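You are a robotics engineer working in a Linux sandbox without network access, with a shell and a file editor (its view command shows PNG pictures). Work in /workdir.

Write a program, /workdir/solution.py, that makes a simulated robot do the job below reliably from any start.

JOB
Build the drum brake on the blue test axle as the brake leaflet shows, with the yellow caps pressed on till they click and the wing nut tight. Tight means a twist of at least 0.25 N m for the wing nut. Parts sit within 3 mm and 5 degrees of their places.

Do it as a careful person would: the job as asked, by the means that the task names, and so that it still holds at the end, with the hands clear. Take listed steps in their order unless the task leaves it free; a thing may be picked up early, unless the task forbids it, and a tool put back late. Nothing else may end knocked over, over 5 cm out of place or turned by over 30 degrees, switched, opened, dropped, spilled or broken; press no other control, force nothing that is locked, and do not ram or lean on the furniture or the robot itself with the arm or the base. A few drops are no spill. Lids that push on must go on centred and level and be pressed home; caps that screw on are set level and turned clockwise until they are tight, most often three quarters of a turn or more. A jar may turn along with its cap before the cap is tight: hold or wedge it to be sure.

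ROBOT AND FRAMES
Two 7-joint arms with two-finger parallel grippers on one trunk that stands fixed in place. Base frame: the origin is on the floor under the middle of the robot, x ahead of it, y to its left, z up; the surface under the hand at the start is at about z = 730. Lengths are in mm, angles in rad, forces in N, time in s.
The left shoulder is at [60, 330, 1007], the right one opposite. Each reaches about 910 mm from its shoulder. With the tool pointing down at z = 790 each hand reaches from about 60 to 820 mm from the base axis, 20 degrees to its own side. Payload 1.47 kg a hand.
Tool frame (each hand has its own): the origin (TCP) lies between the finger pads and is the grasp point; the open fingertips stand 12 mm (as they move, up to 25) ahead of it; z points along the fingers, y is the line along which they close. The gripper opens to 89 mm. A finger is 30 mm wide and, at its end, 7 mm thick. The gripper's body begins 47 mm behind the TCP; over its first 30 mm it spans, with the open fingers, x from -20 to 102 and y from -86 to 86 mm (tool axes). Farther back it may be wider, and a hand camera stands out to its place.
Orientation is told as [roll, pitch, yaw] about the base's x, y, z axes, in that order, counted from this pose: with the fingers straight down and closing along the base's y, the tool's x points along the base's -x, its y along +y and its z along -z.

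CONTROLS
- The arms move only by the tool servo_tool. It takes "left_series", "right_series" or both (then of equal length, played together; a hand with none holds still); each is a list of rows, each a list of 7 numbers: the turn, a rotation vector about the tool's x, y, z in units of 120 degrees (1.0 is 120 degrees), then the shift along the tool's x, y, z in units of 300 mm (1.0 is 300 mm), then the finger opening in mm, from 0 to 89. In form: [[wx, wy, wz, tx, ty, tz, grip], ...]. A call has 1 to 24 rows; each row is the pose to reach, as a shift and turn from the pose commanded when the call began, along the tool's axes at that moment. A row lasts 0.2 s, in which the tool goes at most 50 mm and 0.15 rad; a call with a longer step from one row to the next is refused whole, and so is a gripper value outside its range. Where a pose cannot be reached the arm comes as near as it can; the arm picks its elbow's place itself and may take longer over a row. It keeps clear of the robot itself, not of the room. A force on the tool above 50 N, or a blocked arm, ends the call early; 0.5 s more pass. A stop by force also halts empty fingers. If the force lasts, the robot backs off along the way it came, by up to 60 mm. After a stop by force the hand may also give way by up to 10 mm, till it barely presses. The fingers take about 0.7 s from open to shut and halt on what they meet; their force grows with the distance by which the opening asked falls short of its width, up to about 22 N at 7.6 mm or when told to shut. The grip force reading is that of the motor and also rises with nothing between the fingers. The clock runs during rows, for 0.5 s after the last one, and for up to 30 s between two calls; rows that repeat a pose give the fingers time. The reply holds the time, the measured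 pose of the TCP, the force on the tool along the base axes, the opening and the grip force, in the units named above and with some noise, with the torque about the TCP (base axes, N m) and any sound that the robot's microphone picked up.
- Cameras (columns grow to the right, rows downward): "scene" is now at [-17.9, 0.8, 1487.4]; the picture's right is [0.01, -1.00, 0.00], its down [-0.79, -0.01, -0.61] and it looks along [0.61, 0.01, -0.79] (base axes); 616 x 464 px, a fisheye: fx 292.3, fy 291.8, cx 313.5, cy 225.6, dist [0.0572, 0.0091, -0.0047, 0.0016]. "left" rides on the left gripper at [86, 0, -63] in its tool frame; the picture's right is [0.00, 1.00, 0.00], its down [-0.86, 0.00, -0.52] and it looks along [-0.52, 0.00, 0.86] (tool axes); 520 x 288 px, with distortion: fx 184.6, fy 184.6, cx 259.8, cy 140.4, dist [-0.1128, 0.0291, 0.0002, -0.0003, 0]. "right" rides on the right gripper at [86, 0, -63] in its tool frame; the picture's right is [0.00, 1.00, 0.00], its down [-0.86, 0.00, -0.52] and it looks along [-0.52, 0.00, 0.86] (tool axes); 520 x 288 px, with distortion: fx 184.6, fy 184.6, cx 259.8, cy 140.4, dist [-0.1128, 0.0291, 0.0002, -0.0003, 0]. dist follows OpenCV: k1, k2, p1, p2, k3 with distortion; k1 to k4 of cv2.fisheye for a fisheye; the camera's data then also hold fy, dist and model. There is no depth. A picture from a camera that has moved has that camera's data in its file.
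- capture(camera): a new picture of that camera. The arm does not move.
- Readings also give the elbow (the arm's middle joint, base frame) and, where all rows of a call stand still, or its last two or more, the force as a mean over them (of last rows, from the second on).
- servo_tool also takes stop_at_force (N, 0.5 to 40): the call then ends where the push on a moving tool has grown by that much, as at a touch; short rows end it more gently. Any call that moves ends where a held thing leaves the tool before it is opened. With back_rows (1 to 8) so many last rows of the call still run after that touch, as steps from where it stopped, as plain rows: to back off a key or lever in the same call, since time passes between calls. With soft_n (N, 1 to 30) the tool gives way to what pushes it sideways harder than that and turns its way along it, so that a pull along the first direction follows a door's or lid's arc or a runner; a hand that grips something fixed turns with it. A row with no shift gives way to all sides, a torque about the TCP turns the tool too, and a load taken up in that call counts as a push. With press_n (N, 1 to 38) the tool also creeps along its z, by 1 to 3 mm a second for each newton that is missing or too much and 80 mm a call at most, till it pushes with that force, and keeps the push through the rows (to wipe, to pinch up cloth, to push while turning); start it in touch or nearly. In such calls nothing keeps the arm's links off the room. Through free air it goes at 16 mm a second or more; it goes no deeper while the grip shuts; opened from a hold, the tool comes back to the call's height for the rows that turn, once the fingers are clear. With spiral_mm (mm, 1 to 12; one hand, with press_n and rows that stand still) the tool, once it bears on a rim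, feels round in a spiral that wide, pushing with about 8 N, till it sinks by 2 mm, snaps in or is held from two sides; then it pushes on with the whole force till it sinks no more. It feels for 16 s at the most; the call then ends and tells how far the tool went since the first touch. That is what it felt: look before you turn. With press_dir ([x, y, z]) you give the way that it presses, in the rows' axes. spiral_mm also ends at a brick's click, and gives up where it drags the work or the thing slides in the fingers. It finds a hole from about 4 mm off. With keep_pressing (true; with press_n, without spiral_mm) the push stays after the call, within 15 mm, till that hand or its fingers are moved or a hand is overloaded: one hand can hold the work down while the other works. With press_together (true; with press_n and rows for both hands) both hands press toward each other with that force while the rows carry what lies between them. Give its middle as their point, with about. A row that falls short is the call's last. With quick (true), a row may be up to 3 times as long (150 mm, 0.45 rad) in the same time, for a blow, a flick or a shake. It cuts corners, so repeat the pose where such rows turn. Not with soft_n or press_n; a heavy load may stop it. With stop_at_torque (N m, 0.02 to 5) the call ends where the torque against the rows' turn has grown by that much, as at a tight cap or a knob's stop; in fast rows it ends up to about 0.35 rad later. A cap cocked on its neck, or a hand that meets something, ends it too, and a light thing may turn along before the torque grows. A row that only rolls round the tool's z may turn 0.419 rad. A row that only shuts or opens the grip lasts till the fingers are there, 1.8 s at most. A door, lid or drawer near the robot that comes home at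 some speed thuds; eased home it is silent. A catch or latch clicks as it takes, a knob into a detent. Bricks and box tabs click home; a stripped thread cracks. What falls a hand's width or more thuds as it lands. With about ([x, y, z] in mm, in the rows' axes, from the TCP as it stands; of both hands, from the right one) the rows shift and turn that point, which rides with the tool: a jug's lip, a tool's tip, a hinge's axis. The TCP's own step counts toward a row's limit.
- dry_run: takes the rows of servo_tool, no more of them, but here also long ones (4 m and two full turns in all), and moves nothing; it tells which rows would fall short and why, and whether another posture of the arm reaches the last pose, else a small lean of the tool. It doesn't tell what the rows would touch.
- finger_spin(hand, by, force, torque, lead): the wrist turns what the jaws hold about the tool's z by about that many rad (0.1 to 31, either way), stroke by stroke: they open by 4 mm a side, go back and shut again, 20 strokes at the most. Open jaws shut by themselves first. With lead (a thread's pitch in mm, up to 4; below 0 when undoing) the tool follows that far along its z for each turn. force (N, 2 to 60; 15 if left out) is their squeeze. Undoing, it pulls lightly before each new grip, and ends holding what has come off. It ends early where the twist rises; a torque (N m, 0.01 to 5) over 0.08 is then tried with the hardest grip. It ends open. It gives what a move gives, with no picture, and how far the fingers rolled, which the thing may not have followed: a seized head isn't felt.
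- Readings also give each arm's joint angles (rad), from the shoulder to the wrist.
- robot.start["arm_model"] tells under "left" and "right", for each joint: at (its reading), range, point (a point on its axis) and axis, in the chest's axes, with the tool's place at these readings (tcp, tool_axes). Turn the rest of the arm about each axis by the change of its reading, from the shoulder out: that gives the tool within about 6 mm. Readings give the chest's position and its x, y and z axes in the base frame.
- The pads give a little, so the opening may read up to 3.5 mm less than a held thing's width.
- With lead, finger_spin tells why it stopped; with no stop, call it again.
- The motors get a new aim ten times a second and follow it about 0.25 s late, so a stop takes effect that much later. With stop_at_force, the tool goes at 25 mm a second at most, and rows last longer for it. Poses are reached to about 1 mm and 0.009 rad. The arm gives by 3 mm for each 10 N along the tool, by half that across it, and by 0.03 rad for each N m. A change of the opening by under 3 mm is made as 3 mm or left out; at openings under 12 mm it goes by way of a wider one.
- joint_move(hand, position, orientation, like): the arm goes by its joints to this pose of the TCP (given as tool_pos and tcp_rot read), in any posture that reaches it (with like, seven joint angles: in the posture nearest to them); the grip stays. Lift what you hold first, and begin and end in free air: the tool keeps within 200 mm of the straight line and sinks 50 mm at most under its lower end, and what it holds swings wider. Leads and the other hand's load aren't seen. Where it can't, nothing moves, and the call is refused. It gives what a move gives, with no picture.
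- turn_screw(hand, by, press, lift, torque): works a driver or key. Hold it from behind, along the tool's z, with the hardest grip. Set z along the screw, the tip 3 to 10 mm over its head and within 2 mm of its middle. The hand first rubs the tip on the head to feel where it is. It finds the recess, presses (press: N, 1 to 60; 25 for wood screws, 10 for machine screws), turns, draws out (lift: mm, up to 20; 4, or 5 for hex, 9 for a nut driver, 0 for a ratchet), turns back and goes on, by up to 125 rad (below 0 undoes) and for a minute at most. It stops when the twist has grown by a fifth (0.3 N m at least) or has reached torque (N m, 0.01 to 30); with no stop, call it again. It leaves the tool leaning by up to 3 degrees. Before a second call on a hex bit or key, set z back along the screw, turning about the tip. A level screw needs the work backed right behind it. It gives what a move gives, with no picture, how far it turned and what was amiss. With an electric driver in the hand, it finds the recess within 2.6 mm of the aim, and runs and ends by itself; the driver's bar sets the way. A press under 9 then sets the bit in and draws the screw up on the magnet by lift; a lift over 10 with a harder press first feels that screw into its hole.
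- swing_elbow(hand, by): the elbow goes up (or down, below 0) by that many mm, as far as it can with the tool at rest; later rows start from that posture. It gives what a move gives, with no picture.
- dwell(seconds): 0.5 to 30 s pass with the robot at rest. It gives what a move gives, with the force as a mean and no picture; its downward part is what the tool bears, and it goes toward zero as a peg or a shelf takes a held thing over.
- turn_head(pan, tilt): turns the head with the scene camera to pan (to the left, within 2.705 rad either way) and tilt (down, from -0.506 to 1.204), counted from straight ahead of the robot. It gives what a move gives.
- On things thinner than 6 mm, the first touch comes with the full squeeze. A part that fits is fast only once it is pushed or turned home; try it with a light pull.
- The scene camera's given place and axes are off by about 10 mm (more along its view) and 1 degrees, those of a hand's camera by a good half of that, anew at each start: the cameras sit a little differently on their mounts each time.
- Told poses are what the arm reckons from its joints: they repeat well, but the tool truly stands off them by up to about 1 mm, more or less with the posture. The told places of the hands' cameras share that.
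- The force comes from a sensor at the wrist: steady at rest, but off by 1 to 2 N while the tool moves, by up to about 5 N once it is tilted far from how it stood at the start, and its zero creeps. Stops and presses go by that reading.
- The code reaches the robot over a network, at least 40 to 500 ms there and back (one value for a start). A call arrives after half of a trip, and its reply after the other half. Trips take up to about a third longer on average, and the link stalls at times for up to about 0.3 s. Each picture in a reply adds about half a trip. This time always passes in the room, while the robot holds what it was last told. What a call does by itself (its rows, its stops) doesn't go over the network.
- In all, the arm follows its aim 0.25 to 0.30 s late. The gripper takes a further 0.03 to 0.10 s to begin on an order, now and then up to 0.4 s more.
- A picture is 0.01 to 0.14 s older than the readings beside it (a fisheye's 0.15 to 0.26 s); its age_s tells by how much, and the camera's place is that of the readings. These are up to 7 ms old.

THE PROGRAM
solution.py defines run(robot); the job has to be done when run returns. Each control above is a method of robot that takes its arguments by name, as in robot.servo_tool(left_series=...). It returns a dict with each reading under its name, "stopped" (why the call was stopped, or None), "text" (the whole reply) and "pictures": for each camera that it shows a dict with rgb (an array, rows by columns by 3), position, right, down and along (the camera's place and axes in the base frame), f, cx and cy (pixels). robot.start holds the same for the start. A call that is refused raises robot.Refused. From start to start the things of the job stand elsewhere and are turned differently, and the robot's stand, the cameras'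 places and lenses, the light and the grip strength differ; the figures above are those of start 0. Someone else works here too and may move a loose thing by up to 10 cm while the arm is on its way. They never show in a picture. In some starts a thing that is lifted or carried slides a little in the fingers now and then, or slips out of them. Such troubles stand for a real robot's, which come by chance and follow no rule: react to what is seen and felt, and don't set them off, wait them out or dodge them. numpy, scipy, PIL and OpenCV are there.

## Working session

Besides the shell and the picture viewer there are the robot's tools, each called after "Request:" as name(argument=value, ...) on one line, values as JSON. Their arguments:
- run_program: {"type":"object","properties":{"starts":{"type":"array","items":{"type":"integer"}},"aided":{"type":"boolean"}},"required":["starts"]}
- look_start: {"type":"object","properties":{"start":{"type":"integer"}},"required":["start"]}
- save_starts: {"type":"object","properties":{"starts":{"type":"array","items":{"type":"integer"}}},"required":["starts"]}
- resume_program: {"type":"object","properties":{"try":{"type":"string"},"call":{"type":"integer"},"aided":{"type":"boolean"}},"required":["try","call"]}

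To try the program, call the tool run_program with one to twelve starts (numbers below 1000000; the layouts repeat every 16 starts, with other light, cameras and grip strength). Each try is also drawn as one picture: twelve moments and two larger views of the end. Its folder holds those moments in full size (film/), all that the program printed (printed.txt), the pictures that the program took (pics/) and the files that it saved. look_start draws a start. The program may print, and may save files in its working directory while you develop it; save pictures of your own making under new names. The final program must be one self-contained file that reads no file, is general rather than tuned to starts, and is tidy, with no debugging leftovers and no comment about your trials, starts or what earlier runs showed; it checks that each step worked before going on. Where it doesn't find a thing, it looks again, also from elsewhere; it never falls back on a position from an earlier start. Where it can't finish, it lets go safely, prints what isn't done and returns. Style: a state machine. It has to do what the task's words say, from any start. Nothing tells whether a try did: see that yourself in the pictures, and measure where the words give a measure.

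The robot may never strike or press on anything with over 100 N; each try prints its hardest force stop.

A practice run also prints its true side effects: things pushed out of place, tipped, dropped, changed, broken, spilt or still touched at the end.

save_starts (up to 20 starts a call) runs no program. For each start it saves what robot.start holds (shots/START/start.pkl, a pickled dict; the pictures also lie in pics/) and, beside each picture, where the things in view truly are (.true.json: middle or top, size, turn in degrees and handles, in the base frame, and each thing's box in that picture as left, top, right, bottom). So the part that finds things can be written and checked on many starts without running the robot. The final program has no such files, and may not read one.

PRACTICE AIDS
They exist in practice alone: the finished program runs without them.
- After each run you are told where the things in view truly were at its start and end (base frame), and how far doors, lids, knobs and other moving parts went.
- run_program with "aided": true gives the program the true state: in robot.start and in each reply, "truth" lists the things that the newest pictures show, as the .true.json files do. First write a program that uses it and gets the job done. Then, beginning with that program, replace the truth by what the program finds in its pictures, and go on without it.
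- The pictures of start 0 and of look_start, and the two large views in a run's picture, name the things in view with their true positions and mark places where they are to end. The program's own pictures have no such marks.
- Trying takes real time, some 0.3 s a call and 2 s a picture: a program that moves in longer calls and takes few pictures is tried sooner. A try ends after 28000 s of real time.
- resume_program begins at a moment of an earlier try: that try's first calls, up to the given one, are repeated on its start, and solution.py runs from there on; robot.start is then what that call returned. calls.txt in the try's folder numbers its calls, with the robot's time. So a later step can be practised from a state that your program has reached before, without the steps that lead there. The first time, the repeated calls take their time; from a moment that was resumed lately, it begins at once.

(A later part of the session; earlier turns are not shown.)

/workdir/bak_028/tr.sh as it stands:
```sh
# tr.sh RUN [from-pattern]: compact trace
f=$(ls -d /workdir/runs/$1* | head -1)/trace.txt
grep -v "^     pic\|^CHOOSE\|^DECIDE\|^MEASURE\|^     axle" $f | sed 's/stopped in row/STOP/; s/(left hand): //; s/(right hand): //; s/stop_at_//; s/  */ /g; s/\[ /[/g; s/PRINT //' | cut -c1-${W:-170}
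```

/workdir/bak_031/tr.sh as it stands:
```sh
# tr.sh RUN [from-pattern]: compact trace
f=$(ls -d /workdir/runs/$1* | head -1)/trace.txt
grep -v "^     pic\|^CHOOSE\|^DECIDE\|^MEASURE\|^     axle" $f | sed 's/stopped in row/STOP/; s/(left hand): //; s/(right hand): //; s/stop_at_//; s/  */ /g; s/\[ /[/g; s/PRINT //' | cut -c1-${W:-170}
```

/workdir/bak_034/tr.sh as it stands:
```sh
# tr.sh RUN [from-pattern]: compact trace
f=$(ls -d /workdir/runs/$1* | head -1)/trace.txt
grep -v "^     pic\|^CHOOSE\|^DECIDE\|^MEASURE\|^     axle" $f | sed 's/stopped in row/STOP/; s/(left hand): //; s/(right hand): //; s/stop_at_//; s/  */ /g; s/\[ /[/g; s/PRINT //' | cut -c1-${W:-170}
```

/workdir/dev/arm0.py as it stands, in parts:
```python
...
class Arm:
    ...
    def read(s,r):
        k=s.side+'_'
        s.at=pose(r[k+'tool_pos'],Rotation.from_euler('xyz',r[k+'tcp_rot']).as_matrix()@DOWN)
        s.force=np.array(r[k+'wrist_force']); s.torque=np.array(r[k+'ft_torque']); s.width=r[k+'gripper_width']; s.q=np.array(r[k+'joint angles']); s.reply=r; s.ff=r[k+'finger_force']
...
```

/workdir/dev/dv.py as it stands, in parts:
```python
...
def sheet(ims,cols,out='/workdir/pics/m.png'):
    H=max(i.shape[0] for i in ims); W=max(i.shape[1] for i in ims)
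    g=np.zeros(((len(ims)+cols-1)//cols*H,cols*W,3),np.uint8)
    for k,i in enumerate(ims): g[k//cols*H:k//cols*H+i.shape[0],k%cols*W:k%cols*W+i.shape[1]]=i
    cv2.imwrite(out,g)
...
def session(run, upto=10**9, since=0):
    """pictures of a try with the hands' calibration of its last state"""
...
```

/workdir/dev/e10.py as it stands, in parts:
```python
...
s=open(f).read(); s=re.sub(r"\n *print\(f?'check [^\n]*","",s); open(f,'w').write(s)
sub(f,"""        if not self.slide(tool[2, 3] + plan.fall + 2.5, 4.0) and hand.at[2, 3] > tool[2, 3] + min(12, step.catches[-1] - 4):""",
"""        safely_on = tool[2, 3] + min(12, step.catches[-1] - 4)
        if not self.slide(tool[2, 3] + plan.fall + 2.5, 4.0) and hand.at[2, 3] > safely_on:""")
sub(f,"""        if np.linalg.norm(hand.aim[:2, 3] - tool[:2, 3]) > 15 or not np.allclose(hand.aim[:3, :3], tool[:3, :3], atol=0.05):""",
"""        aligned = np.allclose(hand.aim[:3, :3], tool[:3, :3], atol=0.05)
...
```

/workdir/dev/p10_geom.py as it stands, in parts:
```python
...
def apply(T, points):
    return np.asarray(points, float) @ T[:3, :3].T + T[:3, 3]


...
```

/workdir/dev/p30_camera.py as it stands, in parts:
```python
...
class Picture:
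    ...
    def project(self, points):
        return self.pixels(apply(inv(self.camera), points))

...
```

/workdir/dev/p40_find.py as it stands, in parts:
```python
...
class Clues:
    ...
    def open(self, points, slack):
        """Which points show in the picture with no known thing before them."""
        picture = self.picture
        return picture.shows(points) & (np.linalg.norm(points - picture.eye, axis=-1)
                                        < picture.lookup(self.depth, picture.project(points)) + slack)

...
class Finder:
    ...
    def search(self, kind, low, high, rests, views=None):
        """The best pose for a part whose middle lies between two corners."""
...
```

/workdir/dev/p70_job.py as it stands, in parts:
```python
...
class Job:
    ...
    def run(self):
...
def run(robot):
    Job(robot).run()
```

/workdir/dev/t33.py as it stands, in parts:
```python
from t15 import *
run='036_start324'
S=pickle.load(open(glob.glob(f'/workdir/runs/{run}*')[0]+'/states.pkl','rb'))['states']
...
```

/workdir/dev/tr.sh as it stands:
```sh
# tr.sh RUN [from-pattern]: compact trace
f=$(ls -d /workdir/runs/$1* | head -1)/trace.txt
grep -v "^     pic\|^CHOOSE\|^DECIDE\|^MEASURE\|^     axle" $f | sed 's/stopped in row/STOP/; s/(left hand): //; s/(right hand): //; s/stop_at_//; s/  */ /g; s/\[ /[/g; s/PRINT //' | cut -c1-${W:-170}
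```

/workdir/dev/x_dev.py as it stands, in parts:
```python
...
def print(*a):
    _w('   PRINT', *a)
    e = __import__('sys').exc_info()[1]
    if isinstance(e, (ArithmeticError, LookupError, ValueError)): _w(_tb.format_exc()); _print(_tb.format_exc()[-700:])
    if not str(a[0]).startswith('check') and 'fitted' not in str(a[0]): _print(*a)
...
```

Request:
run_program(starts=[400,401,402,403,404,405,406,407])

```text
start 400: the program ran to its end; ended at 1909 s after 1040 calls; force stops 0; side effects: none; picture: runs/041_start400/film.png
truly, at the start (base frame, mm): backing plate middle [354.0, 282.0, 749.0], turned 97.0 degrees; brake cam middle [375.0, 116.0, 752.0], turned 75.0 degrees; leading shoe middle [314.0, -53.0, 741.0], turned -180.0 degrees; trailing shoe middle [334.0, -175.0, 741.0], turned -5.0 degrees; return spring middle [528.0, 171.0, 735.0], turned 45.0 degrees; return spring middle [452.0, -276.0, 745.0], turned -153.0 degrees; link plate middle [523.0, -154.0, 749.0], turned -91.0 degrees; axle sleeve middle [590.0, 21.0, 744.0], turned 95.0 degrees; brake drum middle [564.0, 301.0, 756.0], turned -96.0 degrees; axle washer middle [524.0, -91.0, 749.0], turned -91.0 degrees; pin cap middle [674.0, -294.0, 736.0], turned -129.0 degrees; pin cap middle [376.0, -319.0, 736.0], turned 67.0 degrees; wing nut middle [596.0, -311.0, 744.0], turned 92.0 degrees; brake parts board middle [523.0, -179.0, 747.0], turned -91.0 degrees
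truly, at the end (base frame, mm): backing plate middle [460.0, 40.0, 779.0], turned -89.0 degrees; brake cam middle [418.0, 50.0, 767.0], turned 90.0 degrees; leading shoe middle [461.0, 21.0, 776.0], turned -90.0 degrees; trailing shoe middle [460.0, 80.0, 776.0], turned -90.0 degrees; return spring middle [438.0, 50.0, 780.0], turned 90.0 degrees; return spring middle [482.0, 51.0, 780.0], turned -90.0 degrees; link plate middle [501.0, 50.0, 788.0], turned -90.0 degrees; brake drum middle [460.0, 51.0, 796.0], turned -162.0 degrees; axle washer middle [460.0, 51.0, 823.0], turned -75.0 degrees; pin cap middle [502.0, 64.0, 796.0], turned -84.0 degrees; pin cap middle [502.0, 38.0, 796.0], turned 98.0 degrees; wing nut middle [460.0, 50.0, 837.0], turned 106.0 degrees; red tape gun middle [443.0, 492.0, 759.0], turned 5.0 degrees; brown carton back bottom flap middle [331.0, 720.0, 741.0], turned to 0.0 degrees (shut 90.0, open 0.0); brown carton back wall middle [420.0, 720.0, 741.0], turned to 178.0 degrees (shut 90.0, open 0.0); brake parts board middle [523.0, -179.0, 747.0], turned -91.0 degrees
truly, parts that move: brown carton right bottom flap turns from 90 (shut) to 0 (open) degrees: -0 at the start, -0 to -0 on the way, -0 at the end; brown carton right wall turns from 90 (shut) to 0 (open) degrees: 2 at the start, 2 to 2 on the way, 2 at the end; brown carton back bottom flap turns from 90 (shut) to 0 (open) degrees: 0 at the start, 0 to 0 on the way, 0 at the end; brown carton back wall turns from 90 (shut) to 0 (open) degrees: 178 at the start, 178 to 178 on the way, 178 at the end; brown carton right top flap turns from 90 (shut) to 0 (open) degrees: -0 at the start, -0 to -0 on the way, -0 at the end; brown carton back top flap turns from 90 (shut)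 to 0 (open) degrees: 0 at the start, 0 to 0 on the way, 0 at the end
wing nut tightened to 0.46 N m
left 0 rss 521 cpu 134 real 1934 17:55

start 401: the program ran to its end; ended at 1878 s after 1216 calls; force stops 0; side effects: none; picture: runs/041_start401/film.png
truly, at the start (base frame, mm): backing plate middle [285.0, 145.0, 749.0], turned -176.0 degrees; brake cam middle [551.0, 111.0, 752.0], turned 50.0 degrees; leading shoe middle [263.0, -149.0, 741.0], turned 96.0 degrees; trailing shoe middle [271.0, -10.0, 741.0], turned 137.0 degrees; return spring middle [323.0, -319.0, 735.0], turned 112.0 degrees; return spring middle [524.0, -96.0, 735.0], turned -32.0 degrees; link plate middle [467.0, -217.0, 749.0], turned -85.0 degrees; axle sleeve middle [342.0, -228.0, 744.0], turned -160.0 degrees; brake drum middle [458.0, 144.0, 756.0], turned 90.0 degrees; axle washer middle [461.0, -155.0, 749.0], turned -85.0 degrees; pin cap middle [228.0, -260.0, 736.0], turned 130.0 degrees; pin cap middle [512.0, -280.0, 746.0], turned -83.0 degrees; wing nut middle [455.0, 0.0, 750.0], turned -22.0 degrees; brake parts board middle [469.0, -242.0, 747.0], turned -85.0 degrees; red tape gun middle [393.0, 442.0, 759.0], turned 5.0 degrees; brake leaflet middle [721.0, -72.0, 863.0], turned -78.0 degrees
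truly, at the end (base frame, mm): backing plate middle [410.0, -11.0, 779.0], turned -89.0 degrees; brake cam middle [368.0, 0.0, 767.0], turned 90.0 degrees; leading shoe middle [411.0, -28.0, 776.0], turned -90.0 degrees; trailing shoe middle [410.0, 30.0, 776.0], turned -90.0 degrees; return spring middle [432.0, 1.0, 780.0], turned 91.0 degrees; return spring middle [389.0, 1.0, 780.0], turned -89.0 degrees; link plate middle [451.0, 1.0, 788.0], turned -90.0 degrees; axle sleeve middle [410.0, 0.0, 790.0], turned -142.0 degrees; brake drum middle [410.0, 0.0, 796.0], turned 56.0 degrees; axle washer middle [409.0, 0.0, 823.0], turned -62.0 degrees; pin cap middle [452.0, 14.0, 796.0], turned 160.0 degrees; pin cap middle [452.0, -12.0, 796.0], turned -52.0 degrees; wing nut middle [410.0, 0.0, 837.0], turned 105.0 degrees; red tape gun middle [393.0, 442.0, 759.0], turned 5.0 degrees; brown carton back bottom flap middle [281.0, 670.0, 741.0], turned to 0.0 degrees (shut 90.0, open 0.0); brown carton back wall middle [370.0, 670.0, 741.0], turned to 178.0 degrees (shut 90.0, open 0.0)
truly, parts that move: brown carton right bottom flap turns from 90 (shut) to 0 (open) degrees: -0 at the start, -0 to -0 on the way, -0 at the end; brown carton right wall turns from 90 (shut) to 0 (open) degrees: 2 at the start, 2 to 2 on the way, 2 at the end; brown carton back bottom flap turns from 90 (shut) to 0 (open) degrees: 0 at the start, 0 to 0 on the way, 0 at the end; brown carton back wall turns from 90 (shut) to 0 (open) degrees: 178 at the start, 178 to 178 on the way, 178 at the end; brown carton right top flap turns from 90 (shut) to 0 (open) degrees: -0 at the start, -0 to -0 on the way, -0 at the end; brown carton back top flap turns from 90 (shut) to 0 (open) degrees: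 0 at the start, 0 to 0 on the way, 0 at the end
the trailing shoe slipped out
wing nut tightened to 0.70 N m
left 0 rss 520 cpu 212 real 2001 17:57

start 402: the program ran to its end; ended at 1753 s after 1305 calls; force stops 0; side effects: none; picture: runs/041_start402/film.png
truly, at the start (base frame, mm): backing plate middle [279.0, 188.0, 749.0], turned 80.0 degrees; brake cam middle [192.0, -69.0, 752.0], turned -92.0 degrees; leading shoe middle [271.0, -321.0, 741.0], turned 145.0 degrees; trailing shoe middle [266.0, 9.0, 741.0], turned -169.0 degrees; return spring middle [260.0, -167.0, 735.0], turned 159.0 degrees; return spring middle [274.0, -89.0, 735.0], turned -156.0 degrees; link plate middle [478.0, -214.0, 749.0], turned -88.0 degrees; axle sleeve middle [406.0, -234.0, 754.0], turned 132.0 degrees; brake drum middle [495.0, 194.0, 756.0], turned -23.0 degrees; axle washer middle [476.0, -151.0, 749.0], turned -88.0 degrees; pin cap middle [416.0, -380.0, 736.0], turned -132.0 degrees; pin cap middle [434.0, -29.0, 744.0], turned -93.0 degrees; wing nut middle [360.0, -320.0, 742.0], turned -123.0 degrees; brake parts board middle [478.0, -239.0, 747.0], turned -88.0 degrees; brake leaflet middle [719.0, -73.0, 863.0], turned -87.0 degrees
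truly, at the end (base frame, mm): backing plate middle [410.0, -11.0, 779.0], turned -89.0 degrees; brake cam middle [368.0, 0.0, 767.0], turned -89.0 degrees; leading shoe middle [411.0, -29.0, 776.0], turned -90.0 degrees; trailing shoe middle [410.0, 30.0, 776.0], turned -89.0 degrees; return spring middle [431.0, 1.0, 780.0], turned 91.0 degrees; return spring middle [388.0, 0.0, 780.0], turned -89.0 degrees; link plate middle [451.0, 1.0, 788.0], turned -90.0 degrees; brake drum middle [409.0, 0.0, 796.0], turned -17.0 degrees; axle washer middle [410.0, 0.0, 823.0], turned -74.0 degrees; pin cap middle [451.0, 14.0, 796.0], turned -101.0 degrees; pin cap middle [452.0, -12.0, 796.0], turned -94.0 degrees; wing nut middle [410.0, 0.0, 837.0], turned 112.0 degrees; red tape gun middle [393.0, 442.0, 759.0], turned 5.0 degrees; brown carton back bottom flap middle [281.0, 670.0, 741.0], turned to 0.0 degrees (shut 90.0, open 0.0); brown carton back wall middle [370.0, 670.0, 741.0], turned to 178.0 degrees (shut 90.0, open 0.0); brake parts board middle [478.0, -239.0, 747.0], turned -88.0 degrees
truly, parts that move: brown carton right bottom flap turns from 90 (shut) to 0 (open) degrees: -0 at the start, -0 to -0 on the way, -0 at the end; brown carton right wall turns from 90 (shut) to 0 (open) degrees: 2 at the start, 2 to 2 on the way, 2 at the end; brown carton back bottom flap turns from 90 (shut) to 0 (open) degrees: 0 at the start, 0 to 0 on the way, 0 at the end; brown carton back wall turns from 90 (shut) to 0 (open) degrees: 178 at the start, 178 to 178 on the way, 178 at the end; brown carton right top flap turns from 90 (shut) to 0 (open) degrees: -0 at the start, -0 to -0 on the way, -0 at the end
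wing nut tightened to 0.47 N m
left 0 rss 713 cpu 193 real 1952 17:56

start 403: the program ran to its end; ended at 1668 s after 1168 calls; force stops 0; side effects: none; picture: runs/041_start403/film.png
truly, at the start (base frame, mm): backing plate middle [273.0, 309.0, 749.0], turned -47.0 degrees; brake cam middle [243.0, -181.0, 752.0], turned -53.0 degrees; leading shoe middle [262.0, -251.0, 741.0], turned 80.0 degrees; trailing shoe middle [235.0, 97.0, 741.0], turned 3.0 degrees; return spring middle [558.0, 120.0, 735.0], turned -89.0 degrees; return spring middle [466.0, 87.0, 743.0], turned 155.0 degrees; link plate middle [445.0, -110.0, 749.0], turned -88.0 degrees; axle sleeve middle [527.0, 267.0, 744.0], turned 130.0 degrees; brake drum middle [472.0, 375.0, 756.0], turned -101.0 degrees; axle washer middle [443.0, -47.0, 749.0], turned -88.0 degrees; pin cap middle [528.0, 79.0, 736.0], turned 89.0 degrees; pin cap middle [388.0, 56.0, 744.0], turned 17.0 degrees; wing nut middle [614.0, -141.0, 742.0], turned 127.0 degrees; brake parts board middle [446.0, -135.0, 747.0], turned -88.0 degrees; brake leaflet middle [721.0, 154.0, 863.0], turned -95.0 degrees
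truly, at the end (base frame, mm): backing plate middle [410.0, 89.0, 779.0], turned -90.0 degrees; brake cam middle [368.0, 101.0, 767.0], turned -91.0 degrees; leading shoe middle [411.0, 71.0, 776.0], turned -91.0 degrees; trailing shoe middle [411.0, 129.0, 776.0], turned -90.0 degrees; return spring middle [431.0, 100.0, 780.0], turned -91.0 degrees; return spring middle [388.0, 100.0, 780.0], turned 90.0 degrees; link plate middle [451.0, 100.0, 788.0], turned -91.0 degrees; axle sleeve middle [410.0, 100.0, 790.0], turned 102.0 degrees; brake drum middle [410.0, 100.0, 796.0], turned -162.0 degrees; axle washer middle [410.0, 100.0, 823.0], turned -74.0 degrees; pin cap middle [452.0, 113.0, 796.0], turned 90.0 degrees; pin cap middle [452.0, 87.0, 796.0], turned 61.0 degrees; wing nut middle [410.0, 100.0, 837.0], turned -55.0 degrees; red tape gun middle [393.0, 542.0, 759.0], turned 5.0 degrees; brake parts board middle [446.0, -135.0, 747.0], turned -88.0 degrees; brown carton back bottom flap middle [281.0, 770.0, 741.0], turned to 0.0 degrees (shut 90.0, open 0.0)
truly, parts that move: brown carton right bottom flap turns from 90 (shut) to 0 (open) degrees: -0 at the start, -0 to -0 on the way, -0 at the end; brown carton right wall turns from 90 (shut) to 0 (open) degrees: 2 at the start, 2 to 2 on the way, 2 at the end; brown carton back bottom flap turns from 90 (shut) to 0 (open) degrees: 0 at the start, 0 to 0 on the way, 0 at the end; brown carton back wall turns from 90 (shut) to 0 (open) degrees: 178 at the start, 178 to 178 on the way, 178 at the end; brown carton right top flap turns from 90 (shut) to 0 (open) degrees: -0 at the start, -0 to -0 on the way, -0 at the end; brown carton back top flap turns from 90 (shut) to 0 (open) degrees: 0 at the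 start, 0 to 0 on the way, 0 at the end
wing nut tightened to 0.52 N m
left 0 rss 533 cpu 156 real 1728 17:52

start 404: the program ran to its end; ended at 1908 s after 1298 calls; force stops 0; side effects: none; picture: runs/041_start404/film.png
truly, at the start (base frame, mm): backing plate middle [447.0, 206.0, 749.0], turned 129.0 degrees; brake cam middle [725.0, -264.0, 762.0], turned 96.0 degrees; leading shoe middle [440.0, -258.0, 741.0], turned 1.0 degrees; trailing shoe middle [475.0, -110.0, 741.0], turned -117.0 degrees; return spring middle [732.0, 74.0, 735.0], turned -2.0 degrees; return spring middle [641.0, -286.0, 745.0], turned -26.0 degrees; link plate middle [660.0, -210.0, 749.0], turned -90.0 degrees; axle sleeve middle [780.0, -295.0, 744.0], turned 173.0 degrees; brake drum middle [682.0, 245.0, 756.0], turned -118.0 degrees; axle washer middle [660.0, -147.0, 749.0], turned -90.0 degrees; pin cap middle [535.0, -370.0, 736.0], turned -33.0 degrees; pin cap middle [519.0, -250.0, 736.0], turned 124.0 degrees; wing nut middle [866.0, -242.0, 742.0], turned -71.0 degrees
truly, at the end (base frame, mm): backing plate middle [610.0, -11.0, 779.0], turned -89.0 degrees; brake cam middle [568.0, 0.0, 767.0], turned 91.0 degrees; leading shoe middle [611.0, -29.0, 776.0], turned -89.0 degrees; trailing shoe middle [610.0, 30.0, 776.0], turned -90.0 degrees; return spring middle [588.0, 0.0, 780.0], turned 91.0 degrees; return spring middle [631.0, 0.0, 780.0], turned 91.0 degrees; link plate middle [651.0, 1.0, 788.0], turned -89.0 degrees; axle sleeve middle [610.0, 0.0, 790.0], turned -156.0 degrees; brake drum middle [609.0, 0.0, 796.0], turned -161.0 degrees; axle washer middle [610.0, 1.0, 823.0], turned -75.0 degrees; pin cap middle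 [651.0, 14.0, 796.0], turned 1.0 degrees; pin cap middle [652.0, -12.0, 796.0], turned 134.0 degrees; wing nut middle [610.0, 0.0, 837.0], turned 105.0 degrees; brown carton back bottom flap middle [481.0, 670.0, 741.0], turned to 0.0 degrees (shut 90.0, open 0.0); red tape gun middle [593.0, 442.0, 759.0], turned 5.0 degrees
truly, parts that move: brown carton right bottom flap turns from 90 (shut) to 0 (open) degrees: -0 at the start, -0 to -0 on the way, -0 at the end; brown carton back bottom flap turns from 90 (shut) to 0 (open) degrees: 0 at the start, 0 to 0 on the way, 0 at the end; brown carton right wall turns from 90 (shut) to 0 (open) degrees: 2 at the start, 2 to 2 on the way, 2 at the end; brown carton right top flap turns from 90 (shut) to 0 (open) degrees: -0 at the start, -0 to -0 on the way, -0 at the end; light switch rocker turns from -7 (shut) to 7 (open) degrees: 7 at the start, 7 to 7 on the way, 7 at the end; brown carton back wall turns from 90 (shut) to 0 (open) degrees: 178 at the start, 178 to 178 on the way, 178 at the end; brown carton back top flap turns from 90 (shut) to 0 (open) degrees: 0 at the start, 0 to 0 on the way, 0 at the end
pick: the fingers stopped at 67.6 mm
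the drum slipped out
the nut slipped out
wing nut tightened to 0.49 N m
left 0 rss 520 cpu 174 real 1879 17:54

start 405: the program ran to its end; ended at 1549 s after 1102 calls; force stops 0; side effects: none; picture: runs/041_start405/film.png
truly, at the start (base frame, mm): backing plate middle [370.0, 152.0, 749.0], turned 10.0 degrees; brake cam middle [689.0, -394.0, 752.0], turned 136.0 degrees; leading shoe middle [337.0, -366.0, 741.0], turned 99.0 degrees; trailing shoe middle [373.0, -113.0, 741.0], turned 156.0 degrees; return spring middle [301.0, -175.0, 735.0], turned -87.0 degrees; return spring middle [478.0, -79.0, 743.0], turned 9.0 degrees; link plate middle [513.0, -275.0, 749.0], turned -92.0 degrees; axle sleeve middle [497.0, 27.0, 744.0], turned 101.0 degrees; brake drum middle [541.0, 123.0, 756.0], turned -91.0 degrees; axle washer middle [515.0, -212.0, 749.0], turned -92.0 degrees; pin cap middle [613.0, -55.0, 736.0], turned 118.0 degrees; pin cap middle [310.0, -269.0, 736.0], turned -162.0 degrees; wing nut middle [621.0, -130.0, 742.0], turned 70.0 degrees; brake parts board middle [512.0, -300.0, 747.0], turned -92.0 degrees; brake leaflet middle [827.0, 7.0, 863.0], turned -87.0 degrees; red tape gun middle [493.0, 392.0, 759.0], turned 5.0 degrees
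truly, at the end (base frame, mm): backing plate middle [510.0, -60.0, 779.0], turned -90.0 degrees; brake cam middle [469.0, -50.0, 767.0], turned 90.0 degrees; leading shoe middle [511.0, -78.0, 776.0], turned -90.0 degrees; trailing shoe middle [511.0, -20.0, 776.0], turned -90.0 degrees; return spring middle [532.0, -49.0, 780.0], turned -89.0 degrees; return spring middle [489.0, -49.0, 780.0], turned -89.0 degrees; link plate middle [552.0, -49.0, 788.0], turned -90.0 degrees; axle sleeve middle [510.0, -50.0, 790.0], turned 100.0 degrees; brake drum middle [510.0, -49.0, 796.0], turned -90.0 degrees; pin cap middle [552.0, -62.0, 796.0], turned 117.0 degrees; pin cap middle [552.0, -36.0, 796.0], turned -146.0 degrees; wing nut middle [510.0, -50.0, 837.0], turned -88.0 degrees; red tape gun middle [493.0, 392.0, 759.0], turned 5.0 degrees; brown carton back bottom flap middle [381.0, 620.0, 741.0], turned to 0.0 degrees (shut 90.0, open 0.0); brown carton back wall middle [470.0, 620.0, 741.0], turned to 178.0 degrees (shut 90.0, open 0.0); brake parts board middle [512.0, -300.0, 747.0], turned -92.0 degrees
truly, parts that move: brown carton right bottom flap turns from 90 (shut) to 0 (open) degrees: -0 at the start, -0 to -0 on the way, -0 at the end; brown carton back bottom flap turns from 90 (shut) to 0 (open) degrees: 0 at the start, 0 to 0 on the way, 0 at the end; brown carton back wall turns from 90 (shut) to 0 (open) degrees: 178 at the start, 178 to 178 on the way, 178 at the end; brown carton right wall turns from 90 (shut) to 0 (open) degrees: 2 at the start, 2 to 2 on the way, 2 at the end; brown carton right top flap turns from 90 (shut) to 0 (open) degrees: -0 at the start, -0 to -0 on the way, -0 at the end
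wing nut tightened to 0.46 N m
left 0 rss 505 cpu 172 real 1615 17:50

start 406: the program ran to its end; ended at 2183 s after 1257 calls; force stops 0; side effects: none; picture: runs/041_start406/film.png
truly, at the start (base frame, mm): backing plate middle [324.0, 310.0, 749.0], turned 101.0 degrees; brake cam middle [487.0, 168.0, 760.0], turned 99.0 degrees; leading shoe middle [332.0, -160.0, 741.0], turned 82.0 degrees; trailing shoe middle [326.0, -63.0, 741.0], turned 60.0 degrees; return spring middle [391.0, 107.0, 740.0], turned 174.0 degrees; return spring middle [315.0, 58.0, 735.0], turned -107.0 degrees; link plate middle [522.0, -51.0, 749.0], turned -91.0 degrees; axle sleeve middle [505.0, 266.0, 744.0], turned 35.0 degrees; brake drum middle [524.0, 368.0, 756.0], turned -179.0 degrees; axle washer middle [524.0, 12.0, 749.0], turned -91.0 degrees; pin cap middle [578.0, -95.0, 746.0], turned -82.0 degrees; pin cap middle [455.0, -214.0, 736.0], turned 4.0 degrees; wing nut middle [473.0, 103.0, 750.0], turned -99.0 degrees; brake parts board middle [522.0, -76.0, 747.0], turned -91.0 degrees; brake leaflet middle [755.0, 227.0, 863.0], turned -89.0 degrees
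truly, at the end (base frame, mm): backing plate middle [460.0, 139.0, 779.0], turned -89.0 degrees; brake cam middle [418.0, 150.0, 767.0], turned 91.0 degrees; leading shoe middle [460.0, 121.0, 776.0], turned -90.0 degrees; trailing shoe middle [460.0, 180.0, 776.0], turned -89.0 degrees; return spring middle [437.0, 150.0, 780.0], turned 90.0 degrees; return spring middle [482.0, 151.0, 780.0], turned -90.0 degrees; link plate middle [501.0, 150.0, 788.0], turned -90.0 degrees; axle sleeve middle [460.0, 150.0, 790.0], turned 20.0 degrees; brake drum middle [459.0, 150.0, 796.0], turned 126.0 degrees; axle washer middle [460.0, 150.0, 823.0], turned -77.0 degrees; pin cap middle [502.0, 138.0, 796.0], turned -65.0 degrees; pin cap middle [501.0, 164.0, 796.0], turned 35.0 degrees; wing nut middle [460.0, 150.0, 837.0], turned -143.0 degrees; red tape gun middle [443.0, 592.0, 759.0], turned 5.0 degrees
truly, parts that move: brown carton back bottom flap turns from 90 (shut) to 0 (open) degrees: 0 at the start, 0 to 0 on the way, 0 at the end; brown carton back wall turns from 90 (shut) to 0 (open) degrees: 178 at the start, 178 to 178 on the way, 178 at the end; brown carton right bottom flap turns from 90 (shut) to 0 (open) degrees: -0 at the start, -0 to -0 on the way, -0 at the end; brown carton right wall turns from 90 (shut) to 0 (open) degrees: 2 at the start, 2 to 2 on the way, 2 at the end; brown carton right top flap turns from 90 (shut) to 0 (open) degrees: -0 at the start, -0 to -0 on the way, -0 at the end; light switch rocker turns from -7 (shut) to 7 (open) degrees: 7 at the start, 7 to 7 on the way, 7 at the end
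wing nut tightened to 0.56 N m
left 0 rss 543 cpu 171 real 2095 17:58

start 407: the program ran to its end; ended at 2391 s after 1511 calls; force stops 0; side effects: none; picture: runs/041_start407/film.png
truly, at the start (base frame, mm): backing plate middle [393.0, 234.0, 749.0], turned 82.0 degrees; brake cam middle [595.0, -6.0, 752.0], turned 117.0 degrees; leading shoe middle [365.0, -276.0, 741.0], turned -12.0 degrees; trailing shoe middle [372.0, 8.0, 741.0], turned -165.0 degrees; return spring middle [467.0, -24.0, 743.0], turned 169.0 degrees; return spring middle [451.0, -116.0, 735.0], turned 177.0 degrees; link plate middle [560.0, -210.0, 749.0], turned -90.0 degrees; axle sleeve middle [390.0, -362.0, 744.0], turned -117.0 degrees; brake drum middle [603.0, 227.0, 756.0], turned 64.0 degrees; axle washer middle [560.0, -147.0, 749.0], turned -90.0 degrees; pin cap middle [596.0, -236.0, 746.0], turned 11.0 degrees; pin cap middle [740.0, -251.0, 736.0], turned 116.0 degrees; wing nut middle [811.0, -285.0, 742.0], turned -150.0 degrees; brake parts board middle [560.0, -235.0, 747.0], turned -90.0 degrees
truly, at the end (base frame, mm): backing plate middle [510.0, -11.0, 779.0], turned -90.0 degrees; brake cam middle [468.0, 0.0, 767.0], turned 90.0 degrees; leading shoe middle [510.0, -29.0, 776.0], turned -91.0 degrees; trailing shoe middle [511.0, 29.0, 776.0], turned -90.0 degrees; return spring middle [488.0, 0.0, 780.0], turned 89.0 degrees; link plate middle [552.0, 0.0, 788.0], turned -90.0 degrees; axle sleeve middle [510.0, 0.0, 790.0], turned -72.0 degrees; brake drum middle [510.0, 1.0, 796.0], turned 54.0 degrees; axle washer middle [510.0, 0.0, 823.0], turned -75.0 degrees; pin cap middle [552.0, -13.0, 796.0], turned 38.0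 degrees; pin cap middle [552.0, 13.0, 796.0], turned 144.0 degrees; wing nut middle [510.0, 0.0, 837.0], turned -67.0 degrees; red tape gun middle [493.0, 442.0, 759.0], turned 5.0 degrees; brown carton back bottom flap middle [381.0, 670.0, 741.0], turned to 0.0 degrees (shut 90.0, open 0.0); brown carton right wall middle [470.0, 635.0, 734.0], turned to 2.0 degrees (shut 90.0, open 0.0); brown carton back wall middle [470.0, 670.0, 741.0], turned to 178.0 degrees (shut 90.0, open 0.0)
truly, parts that move: brown carton right bottom flap turns from 90 (shut) to 0 (open) degrees: -0 at the start, -0 to -0 on the way, -0 at the end; brown carton back bottom flap turns from 90 (shut) to 0 (open) degrees: 0 at the start, 0 to 0 on the way, 0 at the end; brown carton back wall turns from 90 (shut) to 0 (open) degrees: 178 at the start, 178 to 178 on the way, 178 at the end; brown carton right wall turns from 90 (shut) to 0 (open) degrees: 2 at the start, 2 to 2 on the way, 2 at the end; brown carton right top flap turns from 90 (shut) to 0 (open) degrees: -0 at the start, -0 to -0 on the way, -0 at the end; brown carton back top flap turns from 90 (shut) to 0 (open) degrees: 0 at the start, 0 to 0 on the way, 0 at the end
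taking back: trailing shoe
taking back: leading shoe
wing nut tightened to 0.46 N m
left 0 rss 519 cpu 248 real 2511 18:05
```

```bash
cd /workdir/dev; for k in 400 402 405 407; do grep -A1 "^CHECK" /workdir/runs/041_start$k/trace.txt | grep -v "^--" | paste - - | grep "sleeve\|washer\|spring" | cut -c1-120 | sed 's/  */ /g'; done; grep -h "skew" /workdir/runs/041*/trace.txt | tr -d ' \n' | sed 's/skew/ /g'; echo;  W=170 sh tr.sh 041_start407 | grep -v "^ cloud\|swing_elbow\|joint_move" | awk '/^CLOSE_SHOES/{f=1} f' | sed -n 1,110p
```

```text
CHECK #430 t772 cpu82 spring 	 off [ 0.25 0.31 -0.32 0. 0. 3.14]
CHECK #498 t890 cpu89 spring 	 off [-0.66 0.54 -0.26 0. -0. -3.14]
CHECK #758 t1372 cpu119 sleeve 	 off [ 0.24 0.32 -0.09 0. 0. 1.56]
CHECK #887 t1598 cpu131 washer 	 off [-0.53 0.29 -0.64 0. 0. 1.83]
CHECK #553 t759 cpu123 spring 	 off [ 0.16 0.81 0.33 -0. -0. -3.14]
CHECK #614 t837 cpu131 spring 	 off [-0.37 0.36 -0.02 -0. 0. 3.14]
CHECK #863 t1164 cpu164 sleeve 	 off [-0.33 0.3 -0.67 0. 0. 1.57]
CHECK #1160 t1506 cpu189 washer 	 off [0.02 0.23 0.38 0. 0. 1.32]
CHECK #511 t697 cpu113 spring 	 off [-0.47 0.67 0.64 -0. -0. -3.13]
CHECK #569 t772 cpu120 spring 	 off [ 0.01 0.75 0.44 -0. 0. 0.01]
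CHECK #819 t1116 cpu150 sleeve 	 off [ 0.38 -0.44 0.12 -0. -0. 1.57]
CHECK #965 t1316 cpu168 washer 	 off [ 0.16 0.11 0.41 -0. 0. 1.83]
CHECK #871 t1404 cpu205 spring 	 off [-0.19 0.21 0.51 0. 0. 3.13]
CHECK #929 t1489 cpu212 spring 	 off [0.35 0.5 0.11 0. 0. 3.13]
CHECK #1180 t1862 cpu230 sleeve 	 off [ 0.04 -0.24 -0.27 -0. 0. 2.35]
CHECK #1343 t2099 cpu241 washer 	 off [ 0.1 0.13 0.24 -0. 0. 1.84]
 1.2 0.8 0.9 1.4 0.9 0.3 0.8 1.5 1.4 0.9 0.7 0.3 2.6 1.3 2.1 2.2 1.4
CLOSE_SHOES #407 t623 cpu85 trailing shoe 
 #409 {} 24 [-11.9 -40.5 134.6] F [-0.1 -0.3 0.5] M [40. 0. -10.] w 88.8 
 #410 {} 13 [-0.1 -53.2 84.3] F [0. 0.1 0.5] M [-20. -20. 0.] w 88.8 
 #411 {} 2 [-0.1 -53.1 84.4] F [-0.1 0. 0.4] M [-10. -20. 0.] w 88.8 
 #412 {'force': 6} 7 [0. -53.4 61.3] F [-0.1 -0.1 -0.2] M [20. -10. 10.] w 88.8 
 #413 {} 3 [0. -53.5 61.4] F [-0.7 0.1 0.1] M [10. 20. 10.] w 75.2 
 #414 {} 3 [0. -53.5 61.4] F [-0.2 -0.1 -0.1] M [10. -30. 0.] w 88.8 
 #415 {} 2 [-0.1 -53.7 83.9] F [0. 0. -0.1] M [0. -10. -20.] w 88.8 
INSPECT #415 t641 cpu85 spring 
 near spring score 2472 match 0.71 moved 0.8 [451.3 -116.3 734.2][-0. 0. -3.]
 plan right cost 1.04 w 9.4 open 23.4 19.4 fall 0.0 tool [0. 0. 21.3][0. 0. 180.] goal [390.7 -136.1 734.6][-0. 0. -3.]
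PICK #424 t654 cpu89 spring [0.39 0.14 0.14]
 held w 9.9 grasp err [-0.46 0.04 0.15 0. -0. -0. ]
EXTRACT #442 t680 cpu89 spring 
SET_DOWN #442 t680 cpu89 spring 
 #444 {} 8 [136.9 -119. 38.5] F [0.1 0. -0.3] M [-30. 10. 0.] w 9.9 
 regrasp [-0. 0. 0. 0. 0. 0.01]
 #446 {} 2 [136.9 -118.9 38.5] F [0. 0. -0.2] M [-20. -10. 0.] w 9.9 
 #447 {'force': 5} 4 [136.9 -118.8 30.1] F [0. 0.2 0. ] M [-20. 0. -20.] w 9.9 
 #448 {'force': 3.5} 8 [136.6 -118.7 25.2] F [0.1 -0.1 0.1] M [10. 30. 0.] w 9.9 STOP 7 the force 
 #449 {} 1 [136.6 -118.7 25.2] F [0.2 0. 0.4] M [10. 30. 0.] w 9.9 
 #450 {} 3 [136.8 -118.7 26.3] F [-0.1 0. 0.2] M [0. -10. -10.] w 19.5 
 #451 {} 1 [136.7 -118.8 29.4] F [-0.1 -0.1 0.4] M [10. -10. 0.] w 19.5 
 #452 {} 1 [136.7 -118.5 48.6] F [0.5 0.1 0.2] M [0. 70. -20.] w 19.5 
INSPECT #452 t693 cpu89 spring 
 near spring score 2313 match 0.65 moved 1.4 [390.9 -137.1 734.5][-0. -0. -2.2]
 plan right cost 1.75 w 79 open 89.0 89.0 fall 10.5 tool [0. 0. 12.3][0. 0. -90.] goal None
 posts [array([33.25, -21.3 ]), array([-32.99, -21.46])]
PICK #471 t719 cpu93 spring [0.47 0.36 0.21]
 held w 79.2 grasp err [-0.41 0.02 -0.19 0. 0. -0. ]
EXTRACT #489 t743 cpu94 spring 
INSERT #489 t743 cpu94 spring 
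 #491 {} 17 [0.2 -21.5 136.2] F [0.2 0. 0. ] M [-10. 40. -10.] w 79.2 
DROP_ON #491 t747 cpu94 spring 
 skew 2.1
 #493 {} 6 [0.9 -21.6 75.9] F [0.1 0.1 0. ] M [-10. 30. 0.] w 79.2 
 #494 {} 2 [-0.2 -21.2 76.1] F [0.2 -0.1 -0.3] M [10. 50. 0.] w 79.2 
 #495 {} 2 [-0.1 -21.2 76.2] F [0.2 -0.1 -0.1] M [10. 40. 0.] w 79.2 
 #496 {} 2 [0.7 -22.3 77. ] F [0. -0.2 -0.1] M [20. 10. 0.] w 79.2 
 #497 {} 2 [0.7 -22.1 73.5] F [0.2 0.1 1.3] M [60. 0. -10.] w 79.2 
 #498 {} 2 [0.2 -22. 73.4] F [-0.5 -1.2 2.9] M [50. 10. 0.] w 79.2 
 #499 {} 3 [0.1 -21.9 72.4] F [0.8 1.4 -2.8] M [-80. 20. 0.] w 88.8 
 #500 {} 1 [0. -21.9 76.5] F [0.7 1.3 -2.9] M [-40. 10. 0.] w 88.8 
 #501 {} 1 [-0.1 -22.1 89.3] F [1.3 1.3 -2.5] M [-60. 110. 0.] w 88.8 
 #502 {} 2 [0.5 -13.9 92.6] F [0.7 1.3 -3. ] M [-70. 20. 0.] w 35.6 
 #503 {'force': 4} 14 [-0.1 -13.9 84.4] F [-0.1 -0.2 1. ] M [20. 30. 0.] w 35.6 STOP 10 the forc 
 #504 {'force': 10} 7 [-0.3 -13.7 84.4] F [-0.1 -0.8 1.5] M [30. 30. 0.] w 35.6 STOP 7 the force 
 #505 {} 5 [-0.7 -14. 146.7] F [-0.3 0. 0.1] M [-10. -50. 0.] w 35.6 
INSPECT #505 t768 cpu94 spring 
 near spring score 1492 match 0.62 moved 5.4 [488.5 0.3 784.9][-0. 0. -92.7]
MAKE_ROOM #514 t781 cpu105 spring 
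INSPECT #514 t781 cpu105 spring 
 near spring score 1468 match 0.61 moved 0.8 [488.4 0.3 784.7][-0. -0. -91.8]
MAKE_ROOM #523 t805 cpu115 spring 
TAKE_BACK #523 t805 cpu115 
 taking back: trailing shoe
INSPECT #523 t805 cpu115 trailing shoe 
 near trailing shoe score 3285 match 0.81 moved 1.5 [511.5 -0.1 765.2][0. 0. -90.2]
 plan right cost 3.51 w 9.7 open 18.7 19.7 fall 0.0 tool [-50.1 3.2 40.5][0. -22.5 -90. ] goal [383.4 195. 730. ][-0. 0. -120.2]
PICK #532 t830 cpu125 trailing shoe [0.09 0.55 0.7 ]
 held w 8.9 grasp err [-0.14 0. 1.26 0. 0. 0. ]
EXTRACT #550 t866 cpu126 trailing shoe 
SET_DOWN #551 t868 cpu126 trailing shoe 
 #553 {} 13 [-236.2 -99.8 65.9] F [-0.9 0.1 -0.3] M [-30. -160. 10.] w 8.9 
 regrasp [0. 0.06 -0. 0. 0. -0.01]
 #555 {} 2 [-236.2 -99.5 66.2] F [-0.9 -0.2 -0.5] M [10. -170. 0.] w 8.9 
 #556 {'force': 5} 7 [-236.2 -100. 45.2] F [0. -0.1 0. ] M [10. 20. 0.] w 8.9 
 #557 {'force': 3.5} 8 [-237. -99.4 40.7] F [-0.1 0. 3.2] M [10. 80. 10.] w 8.9 
 #558 {} 3 [-236.3 -99.7 39.2] F [0. -0.3 1.1] M [0. 20. 10.] w 20.1 
 #559 {} 1 [-235. -98.7 42.5] F [0.2 0. 0.7] M [-20. 60. 10.] w 20.1 
 #560 {} 2 [-235.7 -98.3 69.1] F [-0.1 0.1 0.6] M [-10. 20. 0.] w 19.5 
INSPECT #560 t882 cpu126 spring 
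 near spring score 1855 match 0.77 moved 18.9 [486.3 3.4 769. ][-0. 0. -80.2]
MAKE_ROOM #569 t896 cpu138 spring 
INSPECT #569 t896 cpu138 spring 
 near spring score 2026 match 0.77 moved 0.5 [486.4 3.4 769.9][-0. 0. -80.]
MAKE_ROOM #578 t924 cpu150 spring 
TAKE_BACK #578 t924 cpu150 
 taking back: leading shoe
INSPECT #578 t924 cpu150 leading shoe 
 near leading shoe score 5356 match 0.79 moved 0.9 [511.3 0.4 764.9][-0. -0. -91.2]
 plan right cost 3.79 w 9.7 open 23.7 19.7 fall 0.0 tool [50.1 7.8 39.4][0. -33.7 -90. ] goal [386.6 -110.9 730. ][-0. 0. -91.2]
PICK #587 t948 cpu162 leading shoe [0.27 0.35 0.36]
 held w 8.9 grasp err [-0.7 0. 0.35 0. 0. 0. ]
EXTRACT #604 t982 cpu162 leading shoe 
SET_DOWN #605 t984 cpu162 leading shoe 
 #607 {} 13 [161. -117. 68.5] F [0.2 0. -0.8] M [-30. 20. -20.] w 8.2 
 regrasp [0. -0.04 -0. 0. 0. 0.01]
 #609 {} 2 [161. -116.9 68.5] F [0. 0.2 -0.9] M [-40. 10. 10.] w 8.2 
 #610 {'force': 5} 8 [161.2 -116.4 42.9] F [0.3 -0.2 -0.3] M [10. 40. -20.] w 8.2 
 #611 {'force': 3.5} 8 [161.2 -116. 39.5] F [0. -0.6 0.8] M [50. -20. -40.] w 8.2 STOP 6 the force 
 #612 {} 1 [161.1 -116. 40.4] F [0.1 -0.2 -0.1] M [20. 20. -20.] w 8.2 
 #613 {} 3 [161. -116.1 40.5] F [0. -0.3 0.6] M [40. 0. -20.] w 19.1 
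 #614 {} 23 [162. -65.3 116.4] F [0.3 -0.4 0.4] M [50. 60. -40.] w 19.1 
 #615 {} 1 [162. -65.3 116.3] F [0.2 -0.2 0.4] M [30. 40. -30.] w 19.1 
INSPECT #615 t1003 cpu163 spring 
 near spring score 2512 match 0.78 moved 1.0 [486.8 4.1 769.5][-0. -0. -79.6]
 plan right cost 5.01 w 79 open 83 89.0 fall 0.7 tool [0. 5.5 15.5][0. 22.5 -90. ] goal [382.7 87.9 734.6][-0. 0. -79.6]
PICK #630 t1032 cpu167 spring [0.39 0.36 0.27]
 held w 79.2 grasp err [0.33 -0.08 0.47 -0. -0. -0. ]
EXTRACT #647 t1055 cpu167 spring 
SET_DOWN #648 t1057 cpu167 spring 
 #650 {} 16 [-88.3 -123.8 38.8] F [0.1 0. -0.2] M [-10. 20. 10.] w 79.2 
 regrasp [-0. -0.02 0. 0. 0. -0. ]
 #652 {} 2 [-88.3 -123.8 38.9] F [0.3 0.1 -0.1] M [-20. 40. 0.] w 79.2 
 #653 {'force': 5} 5 [-89.2 -124. 25.4] F [-0.1 0. 0. ] M [-10. -10. 0.] w 79.2 
 #654 {'force': 3.5} 8 [-89.3 -124.1 21.5] F [-0.3 0.2 0.4] M [-30. -20. -10.] w 79.2 STOP 7 the force 
 #655 {} 1 [-89.3 -124.1 21.5] F [-0.3 0.1 0.4] M [-20. 0. -10.] w 79.2 
 #656 {} 3 [-89. -123.9 22.4] F [-0.3 0. 0.3] M [-10. -20. -10.] w 88.8 
 #657 {} 2 [-89. -125.8 25.2] F [-0.2 0.1 0.1] M [-10. -10. -20.] w 88.8 
```

```bash
cd /workdir/dev; cat > st2.py <<'E'
import glob,re,sys
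for f in sorted(glob.glob('/workdir/runs/03[4569]_*/trace.txt')+glob.glob('/workdir/runs/04[1-9]_*/trace.txt')+glob.glob('/workdir/runs/05*/trace.txt')):
    L=open(f).read().split('\n'); run=f.split('/')[3]; posts=None
    for i,l in enumerate(L):
        if 'posts' in l: posts=re.findall(r'-?\d+\.\d*',l)
        if re.match(r'INSERT .* spring',l):
            seg=[]
            for x in L[i+1:i+60]:
                if x.startswith(('INSPECT','RECOVER','LOSE')): break
                seg.append(x)
            rows=[(re.search(r'\} \d+ \[(.*?)\] F \[(.*?)\] M \[(.*?)\] w (\S+)',x)) for x in seg if x.startswith('     #')]
            rows=[[list(map(float,m.group(k).split())) for k in (1,2,3,4)] for m in rows if m]
            k=[n for n,r in enumerate(rows) if r[3][0]>85]
            if not k: continue
            a,b=rows[k[0]-1],rows[k[0]]
            nxt=[x.split()[0] for x in L[i+1:i+400] if x[:1].isupper() and x.split()[0] not in('DROP_ON','TAMP','INSPECT')][0]
            sk=[x.split()[1] for x in seg if 'skew' in x]
            print(run[4:].replace('start',''),'y%3.0f z %.1f->%.1f Fz %.1f %.1f span %.1f'%(a[0][1],a[0][2],b[0][2],a[1][2],b[1][2],float(posts[0])-float(posts[2])),*sk,'' if nxt=='CHECK' else nxt,end=' | ' if i%1 else '\n')
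E
python3 st2.py | paste - - | expand -t 62
```

```text
288 y-22 z 74.0->74.1 Fz 3.8 -4.0 span 66.5                   288 y 23 z 73.7->73.7 Fz 0.1 0.4 span 67.9 
289 y-22 z 74.1->72.6 Fz 2.5 -2.7 span 66.7                   289 y 23 z 73.8->72.7 Fz 3.1 -2.5 span 67.9 
291 y-21 z 74.6->74.7 Fz 6.6 -6.8 span 65.6                   291 y 23 z 74.9->74.6 Fz 19.0 -19.4 span 67.4 
293 y-21 z 73.1->72.3 Fz 3.0 -2.4 span 67.0                   293 y 23 z 73.4->73.4 Fz 0.1 0.1 span 67.6 
297 y-21 z 73.3->70.9 Fz 3.4 -3.0 span 66.3                   298 y-22 z 73.3->73.4 Fz 6.3 -6.0 span 66.6 
298 y 22 z 73.3->73.3 Fz 0.6 -0.4 span 67.6                   299 y-22 z 73.4->73.4 Fz 1.2 -0.7 span 65.8 
299 y 22 z 73.7->72.5 Fz 2.1 -2.1 span 67.2                   302 y-22 z 73.3->72.8 Fz 3.1 -2.8 span 65.9 
302 y 22 z 73.8->73.8 Fz 0.4 -0.3 span 67.6                   306 y-22 z 73.2->73.2 Fz 0.2 0.0 span 67.2 
306 y 22 z 73.6->73.8 Fz 6.6 -6.7 span 67.9                   307 y-22 z 73.7->73.1 Fz 2.7 -2.2 span 66.7 
307 y 22 z 73.4->73.1 Fz 0.4 -0.4 span 67.8                   308 y-21 z 73.5->72.6 Fz 2.6 -2.6 span 67.1 
308 y 23 z 73.8->73.9 Fz 5.1 -5.0 span 67.9                   311 y-23 z 73.5->73.8 Fz 8.1 -8.2 span 67.3 
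311 y 22 z 72.9->73.0 Fz 0.4 -0.3 span 67.6                   312 y-21 z 73.6->71.4 Fz 2.9 -3.2 span 66.4 
312 y 23 z 73.4->72.4 Fz 3.0 -2.7 span 67.6                   313 y-21 z 73.2->73.2 Fz 0.2 0.1 span 65.9 
314 y-22 z 73.4->72.6 Fz 2.8 -2.6 span 67.1                   314 y 22 z 73.8->72.7 Fz 1.7 -1.5 span 68.2 
315 y-21 z 73.5->73.6 Fz 4.5 -4.5 span 66.5                   315 y 24 z 74.5->74.7 Fz 8.2 -8.1 span 67.5 
322 y-22 z 74.0->74.0 Fz 0.2 0.1 span 66.3                    322 y 22 z 73.5->72.5 Fz 1.4 -1.2 span 67.6 
324 y-21 z 73.4->72.4 Fz 0.7 -0.4 span 67.3                   324 y 23 z 73.3->73.5 Fz 6.0 -5.4 span 67.7 DECIDE
328 y-21 z 73.8->73.3 Fz 0.6 -0.5 span 67.5                   328 y 22 z 73.7->71.9 Fz 2.9 -3.1 span 67.9 
329 y-21 z 73.1->72.6 Fz 1.4 -1.3 span 67.2                   329 y 22 z 73.1->72.2 Fz 2.6 -2.4 span 67.9 
333 y-22 z 73.1->73.2 Fz 5.1 -5.0 span 67.1                   333 y 22 z 73.1->71.7 Fz 2.9 -3.0 span 67.7 
335 y-22 z 73.4->72.2 Fz 2.7 -2.6 span 67.1                   335 y 22 z 73.1->73.3 Fz 5.7 -6.0 span 67.8 
322 y-22 z 73.7->73.8 Fz 7.4 -7.2 span 68.0                   322 y 22 z 73.6->72.3 Fz 2.8 -2.4 span 67.8 
326 y-21 z 73.5->73.5 Fz 0.1 -0.4 span 66.8                   326 y 23 z 73.4->72.9 Fz 2.8 -2.4 span 67.7 
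332 y-21 z 73.8->73.9 Fz 5.0 -5.0 span 67.1                   332 y 23 z 73.9->72.0 Fz 3.4 -3.4 span 67.7 
333 y-22 z 73.2->73.3 Fz 0.2 0.0 span 67.3                    333 y 22 z 73.1->72.0 Fz 2.7 -2.6 span 67.8 
340 y-21 z 73.7->71.3 Fz 3.6 -3.7 span 67.5 DECIDE            340 y-22 z 73.7->73.7 Fz 0.1 -0.1 span 66.3 
340 y 22 z 73.4->71.7 Fz 2.9 -3.3 span 67.4                   342 y-23 z 73.3->73.5 Fz 0.4 -0.2 span 67.3 
342 y 23 z 73.1->73.2 Fz 4.3 -4.2 span 67.8                   343 y-22 z 73.6->73.8 Fz 3.7 -3.9 span 67.1 
343 y 22 z 73.3->73.3 Fz 0.7 -0.7 span 68.1                   400 y-22 z 73.4->72.4 Fz 2.3 -1.6 span 67.6 1.2 
400 y 22 z 73.6->73.7 Fz -0.1 0.0 span 67.7 0.8               401 y-22 z 73.5->72.4 Fz 1.0 -1.0 span 66.4 0.9 
401 y 21 z 73.8->73.0 Fz 3.0 -2.7 span 67.6 1.4               402 y-23 z 73.2->73.2 Fz -0.1 0.1 span 67.0 0.9 
402 y 22 z 73.2->73.3 Fz -0.4 0.1 span 68.0 0.3               403 y-21 z 73.8->72.7 Fz 3.0 -2.8 span 66.7 0.8 
403 y 23 z 73.4->71.9 Fz 2.5 -2.5 span 67.5 1.5               404 y-22 z 73.7->73.8 Fz 0.1 -0.1 span 68.1 1.4 
404 y 22 z 73.2->73.2 Fz -0.1 0.1 span 68.1 0.9               405 y-22 z 73.4->73.4 Fz 0.5 -0.4 span 67.4 0.7 
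405 y 22 z 73.8->73.9 Fz 0.1 0.2 span 67.8 0.3                406 y-22 z 74.5->74.7 Fz 0.3 0.1 span 67.7 2.6 
406 y 21 z 73.2->73.2 Fz 0.4 -0.1 span 68.0 1.3               407 y-22 z 73.4->72.4 Fz 2.9 -2.8 span 66.2 2.1 DECIDE
407 y-20 z 73.2->72.6 Fz 0.7 -0.6 span 65.9 2.2               407 y 22 z 73.6->73.6 Fz 0.1 0.0 span 67.2 1.4 
```

```bash
cd /workdir/dev; cat > t38.py <<'E'
from dv import *
ims=[]
for run,a,b in (('041_start407',491,514),('039_start340',454,477),('036_start324',587,612)):
    S,H,P,g=session(run,upto=b,since=a); s=[s for s in S if s['call']<=b][-1]; A=s['axle']
    y=22 if '324' in run else -22
    for p in P[-3:]:
        c=p.project(apply(A,np.array([[x,yy,z] for x in(-46,46) for yy in (y-12,y+12) for z in(48,60)],float)))
        lo=np.clip(c.min(0)-6,0,p.size-20).astype(int); hi=np.clip(c.max(0)+6,lo+10,p.size).astype(int); sc=min(520/(hi[0]-lo[0]),330/(hi[1]-lo[1]))
        im=cv2.resize((255*(p.raw[lo[1]:hi[1],lo[0]:hi[0],::-1]/255)**0.8).astype(np.uint8),None,fx=sc,fy=sc,interpolation=cv2.INTER_CUBIC)
        for x in (-34,34):
            u=(p.project(apply(A,[x,y,57.]))-lo+0.5)*sc; cv2.circle(im,(int(u[0]),int(u[1])),2,(0,255,0) if x>0 else (0,0,255),-1)
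        cv2.putText(im,run[-3:]+' '+p.name,(4,14),0,0.45,(255,255,255),1); ims.append(im)
sheet(ims,3)
E
timeout 300 python3 t38.py
```

```text
(no output)
```

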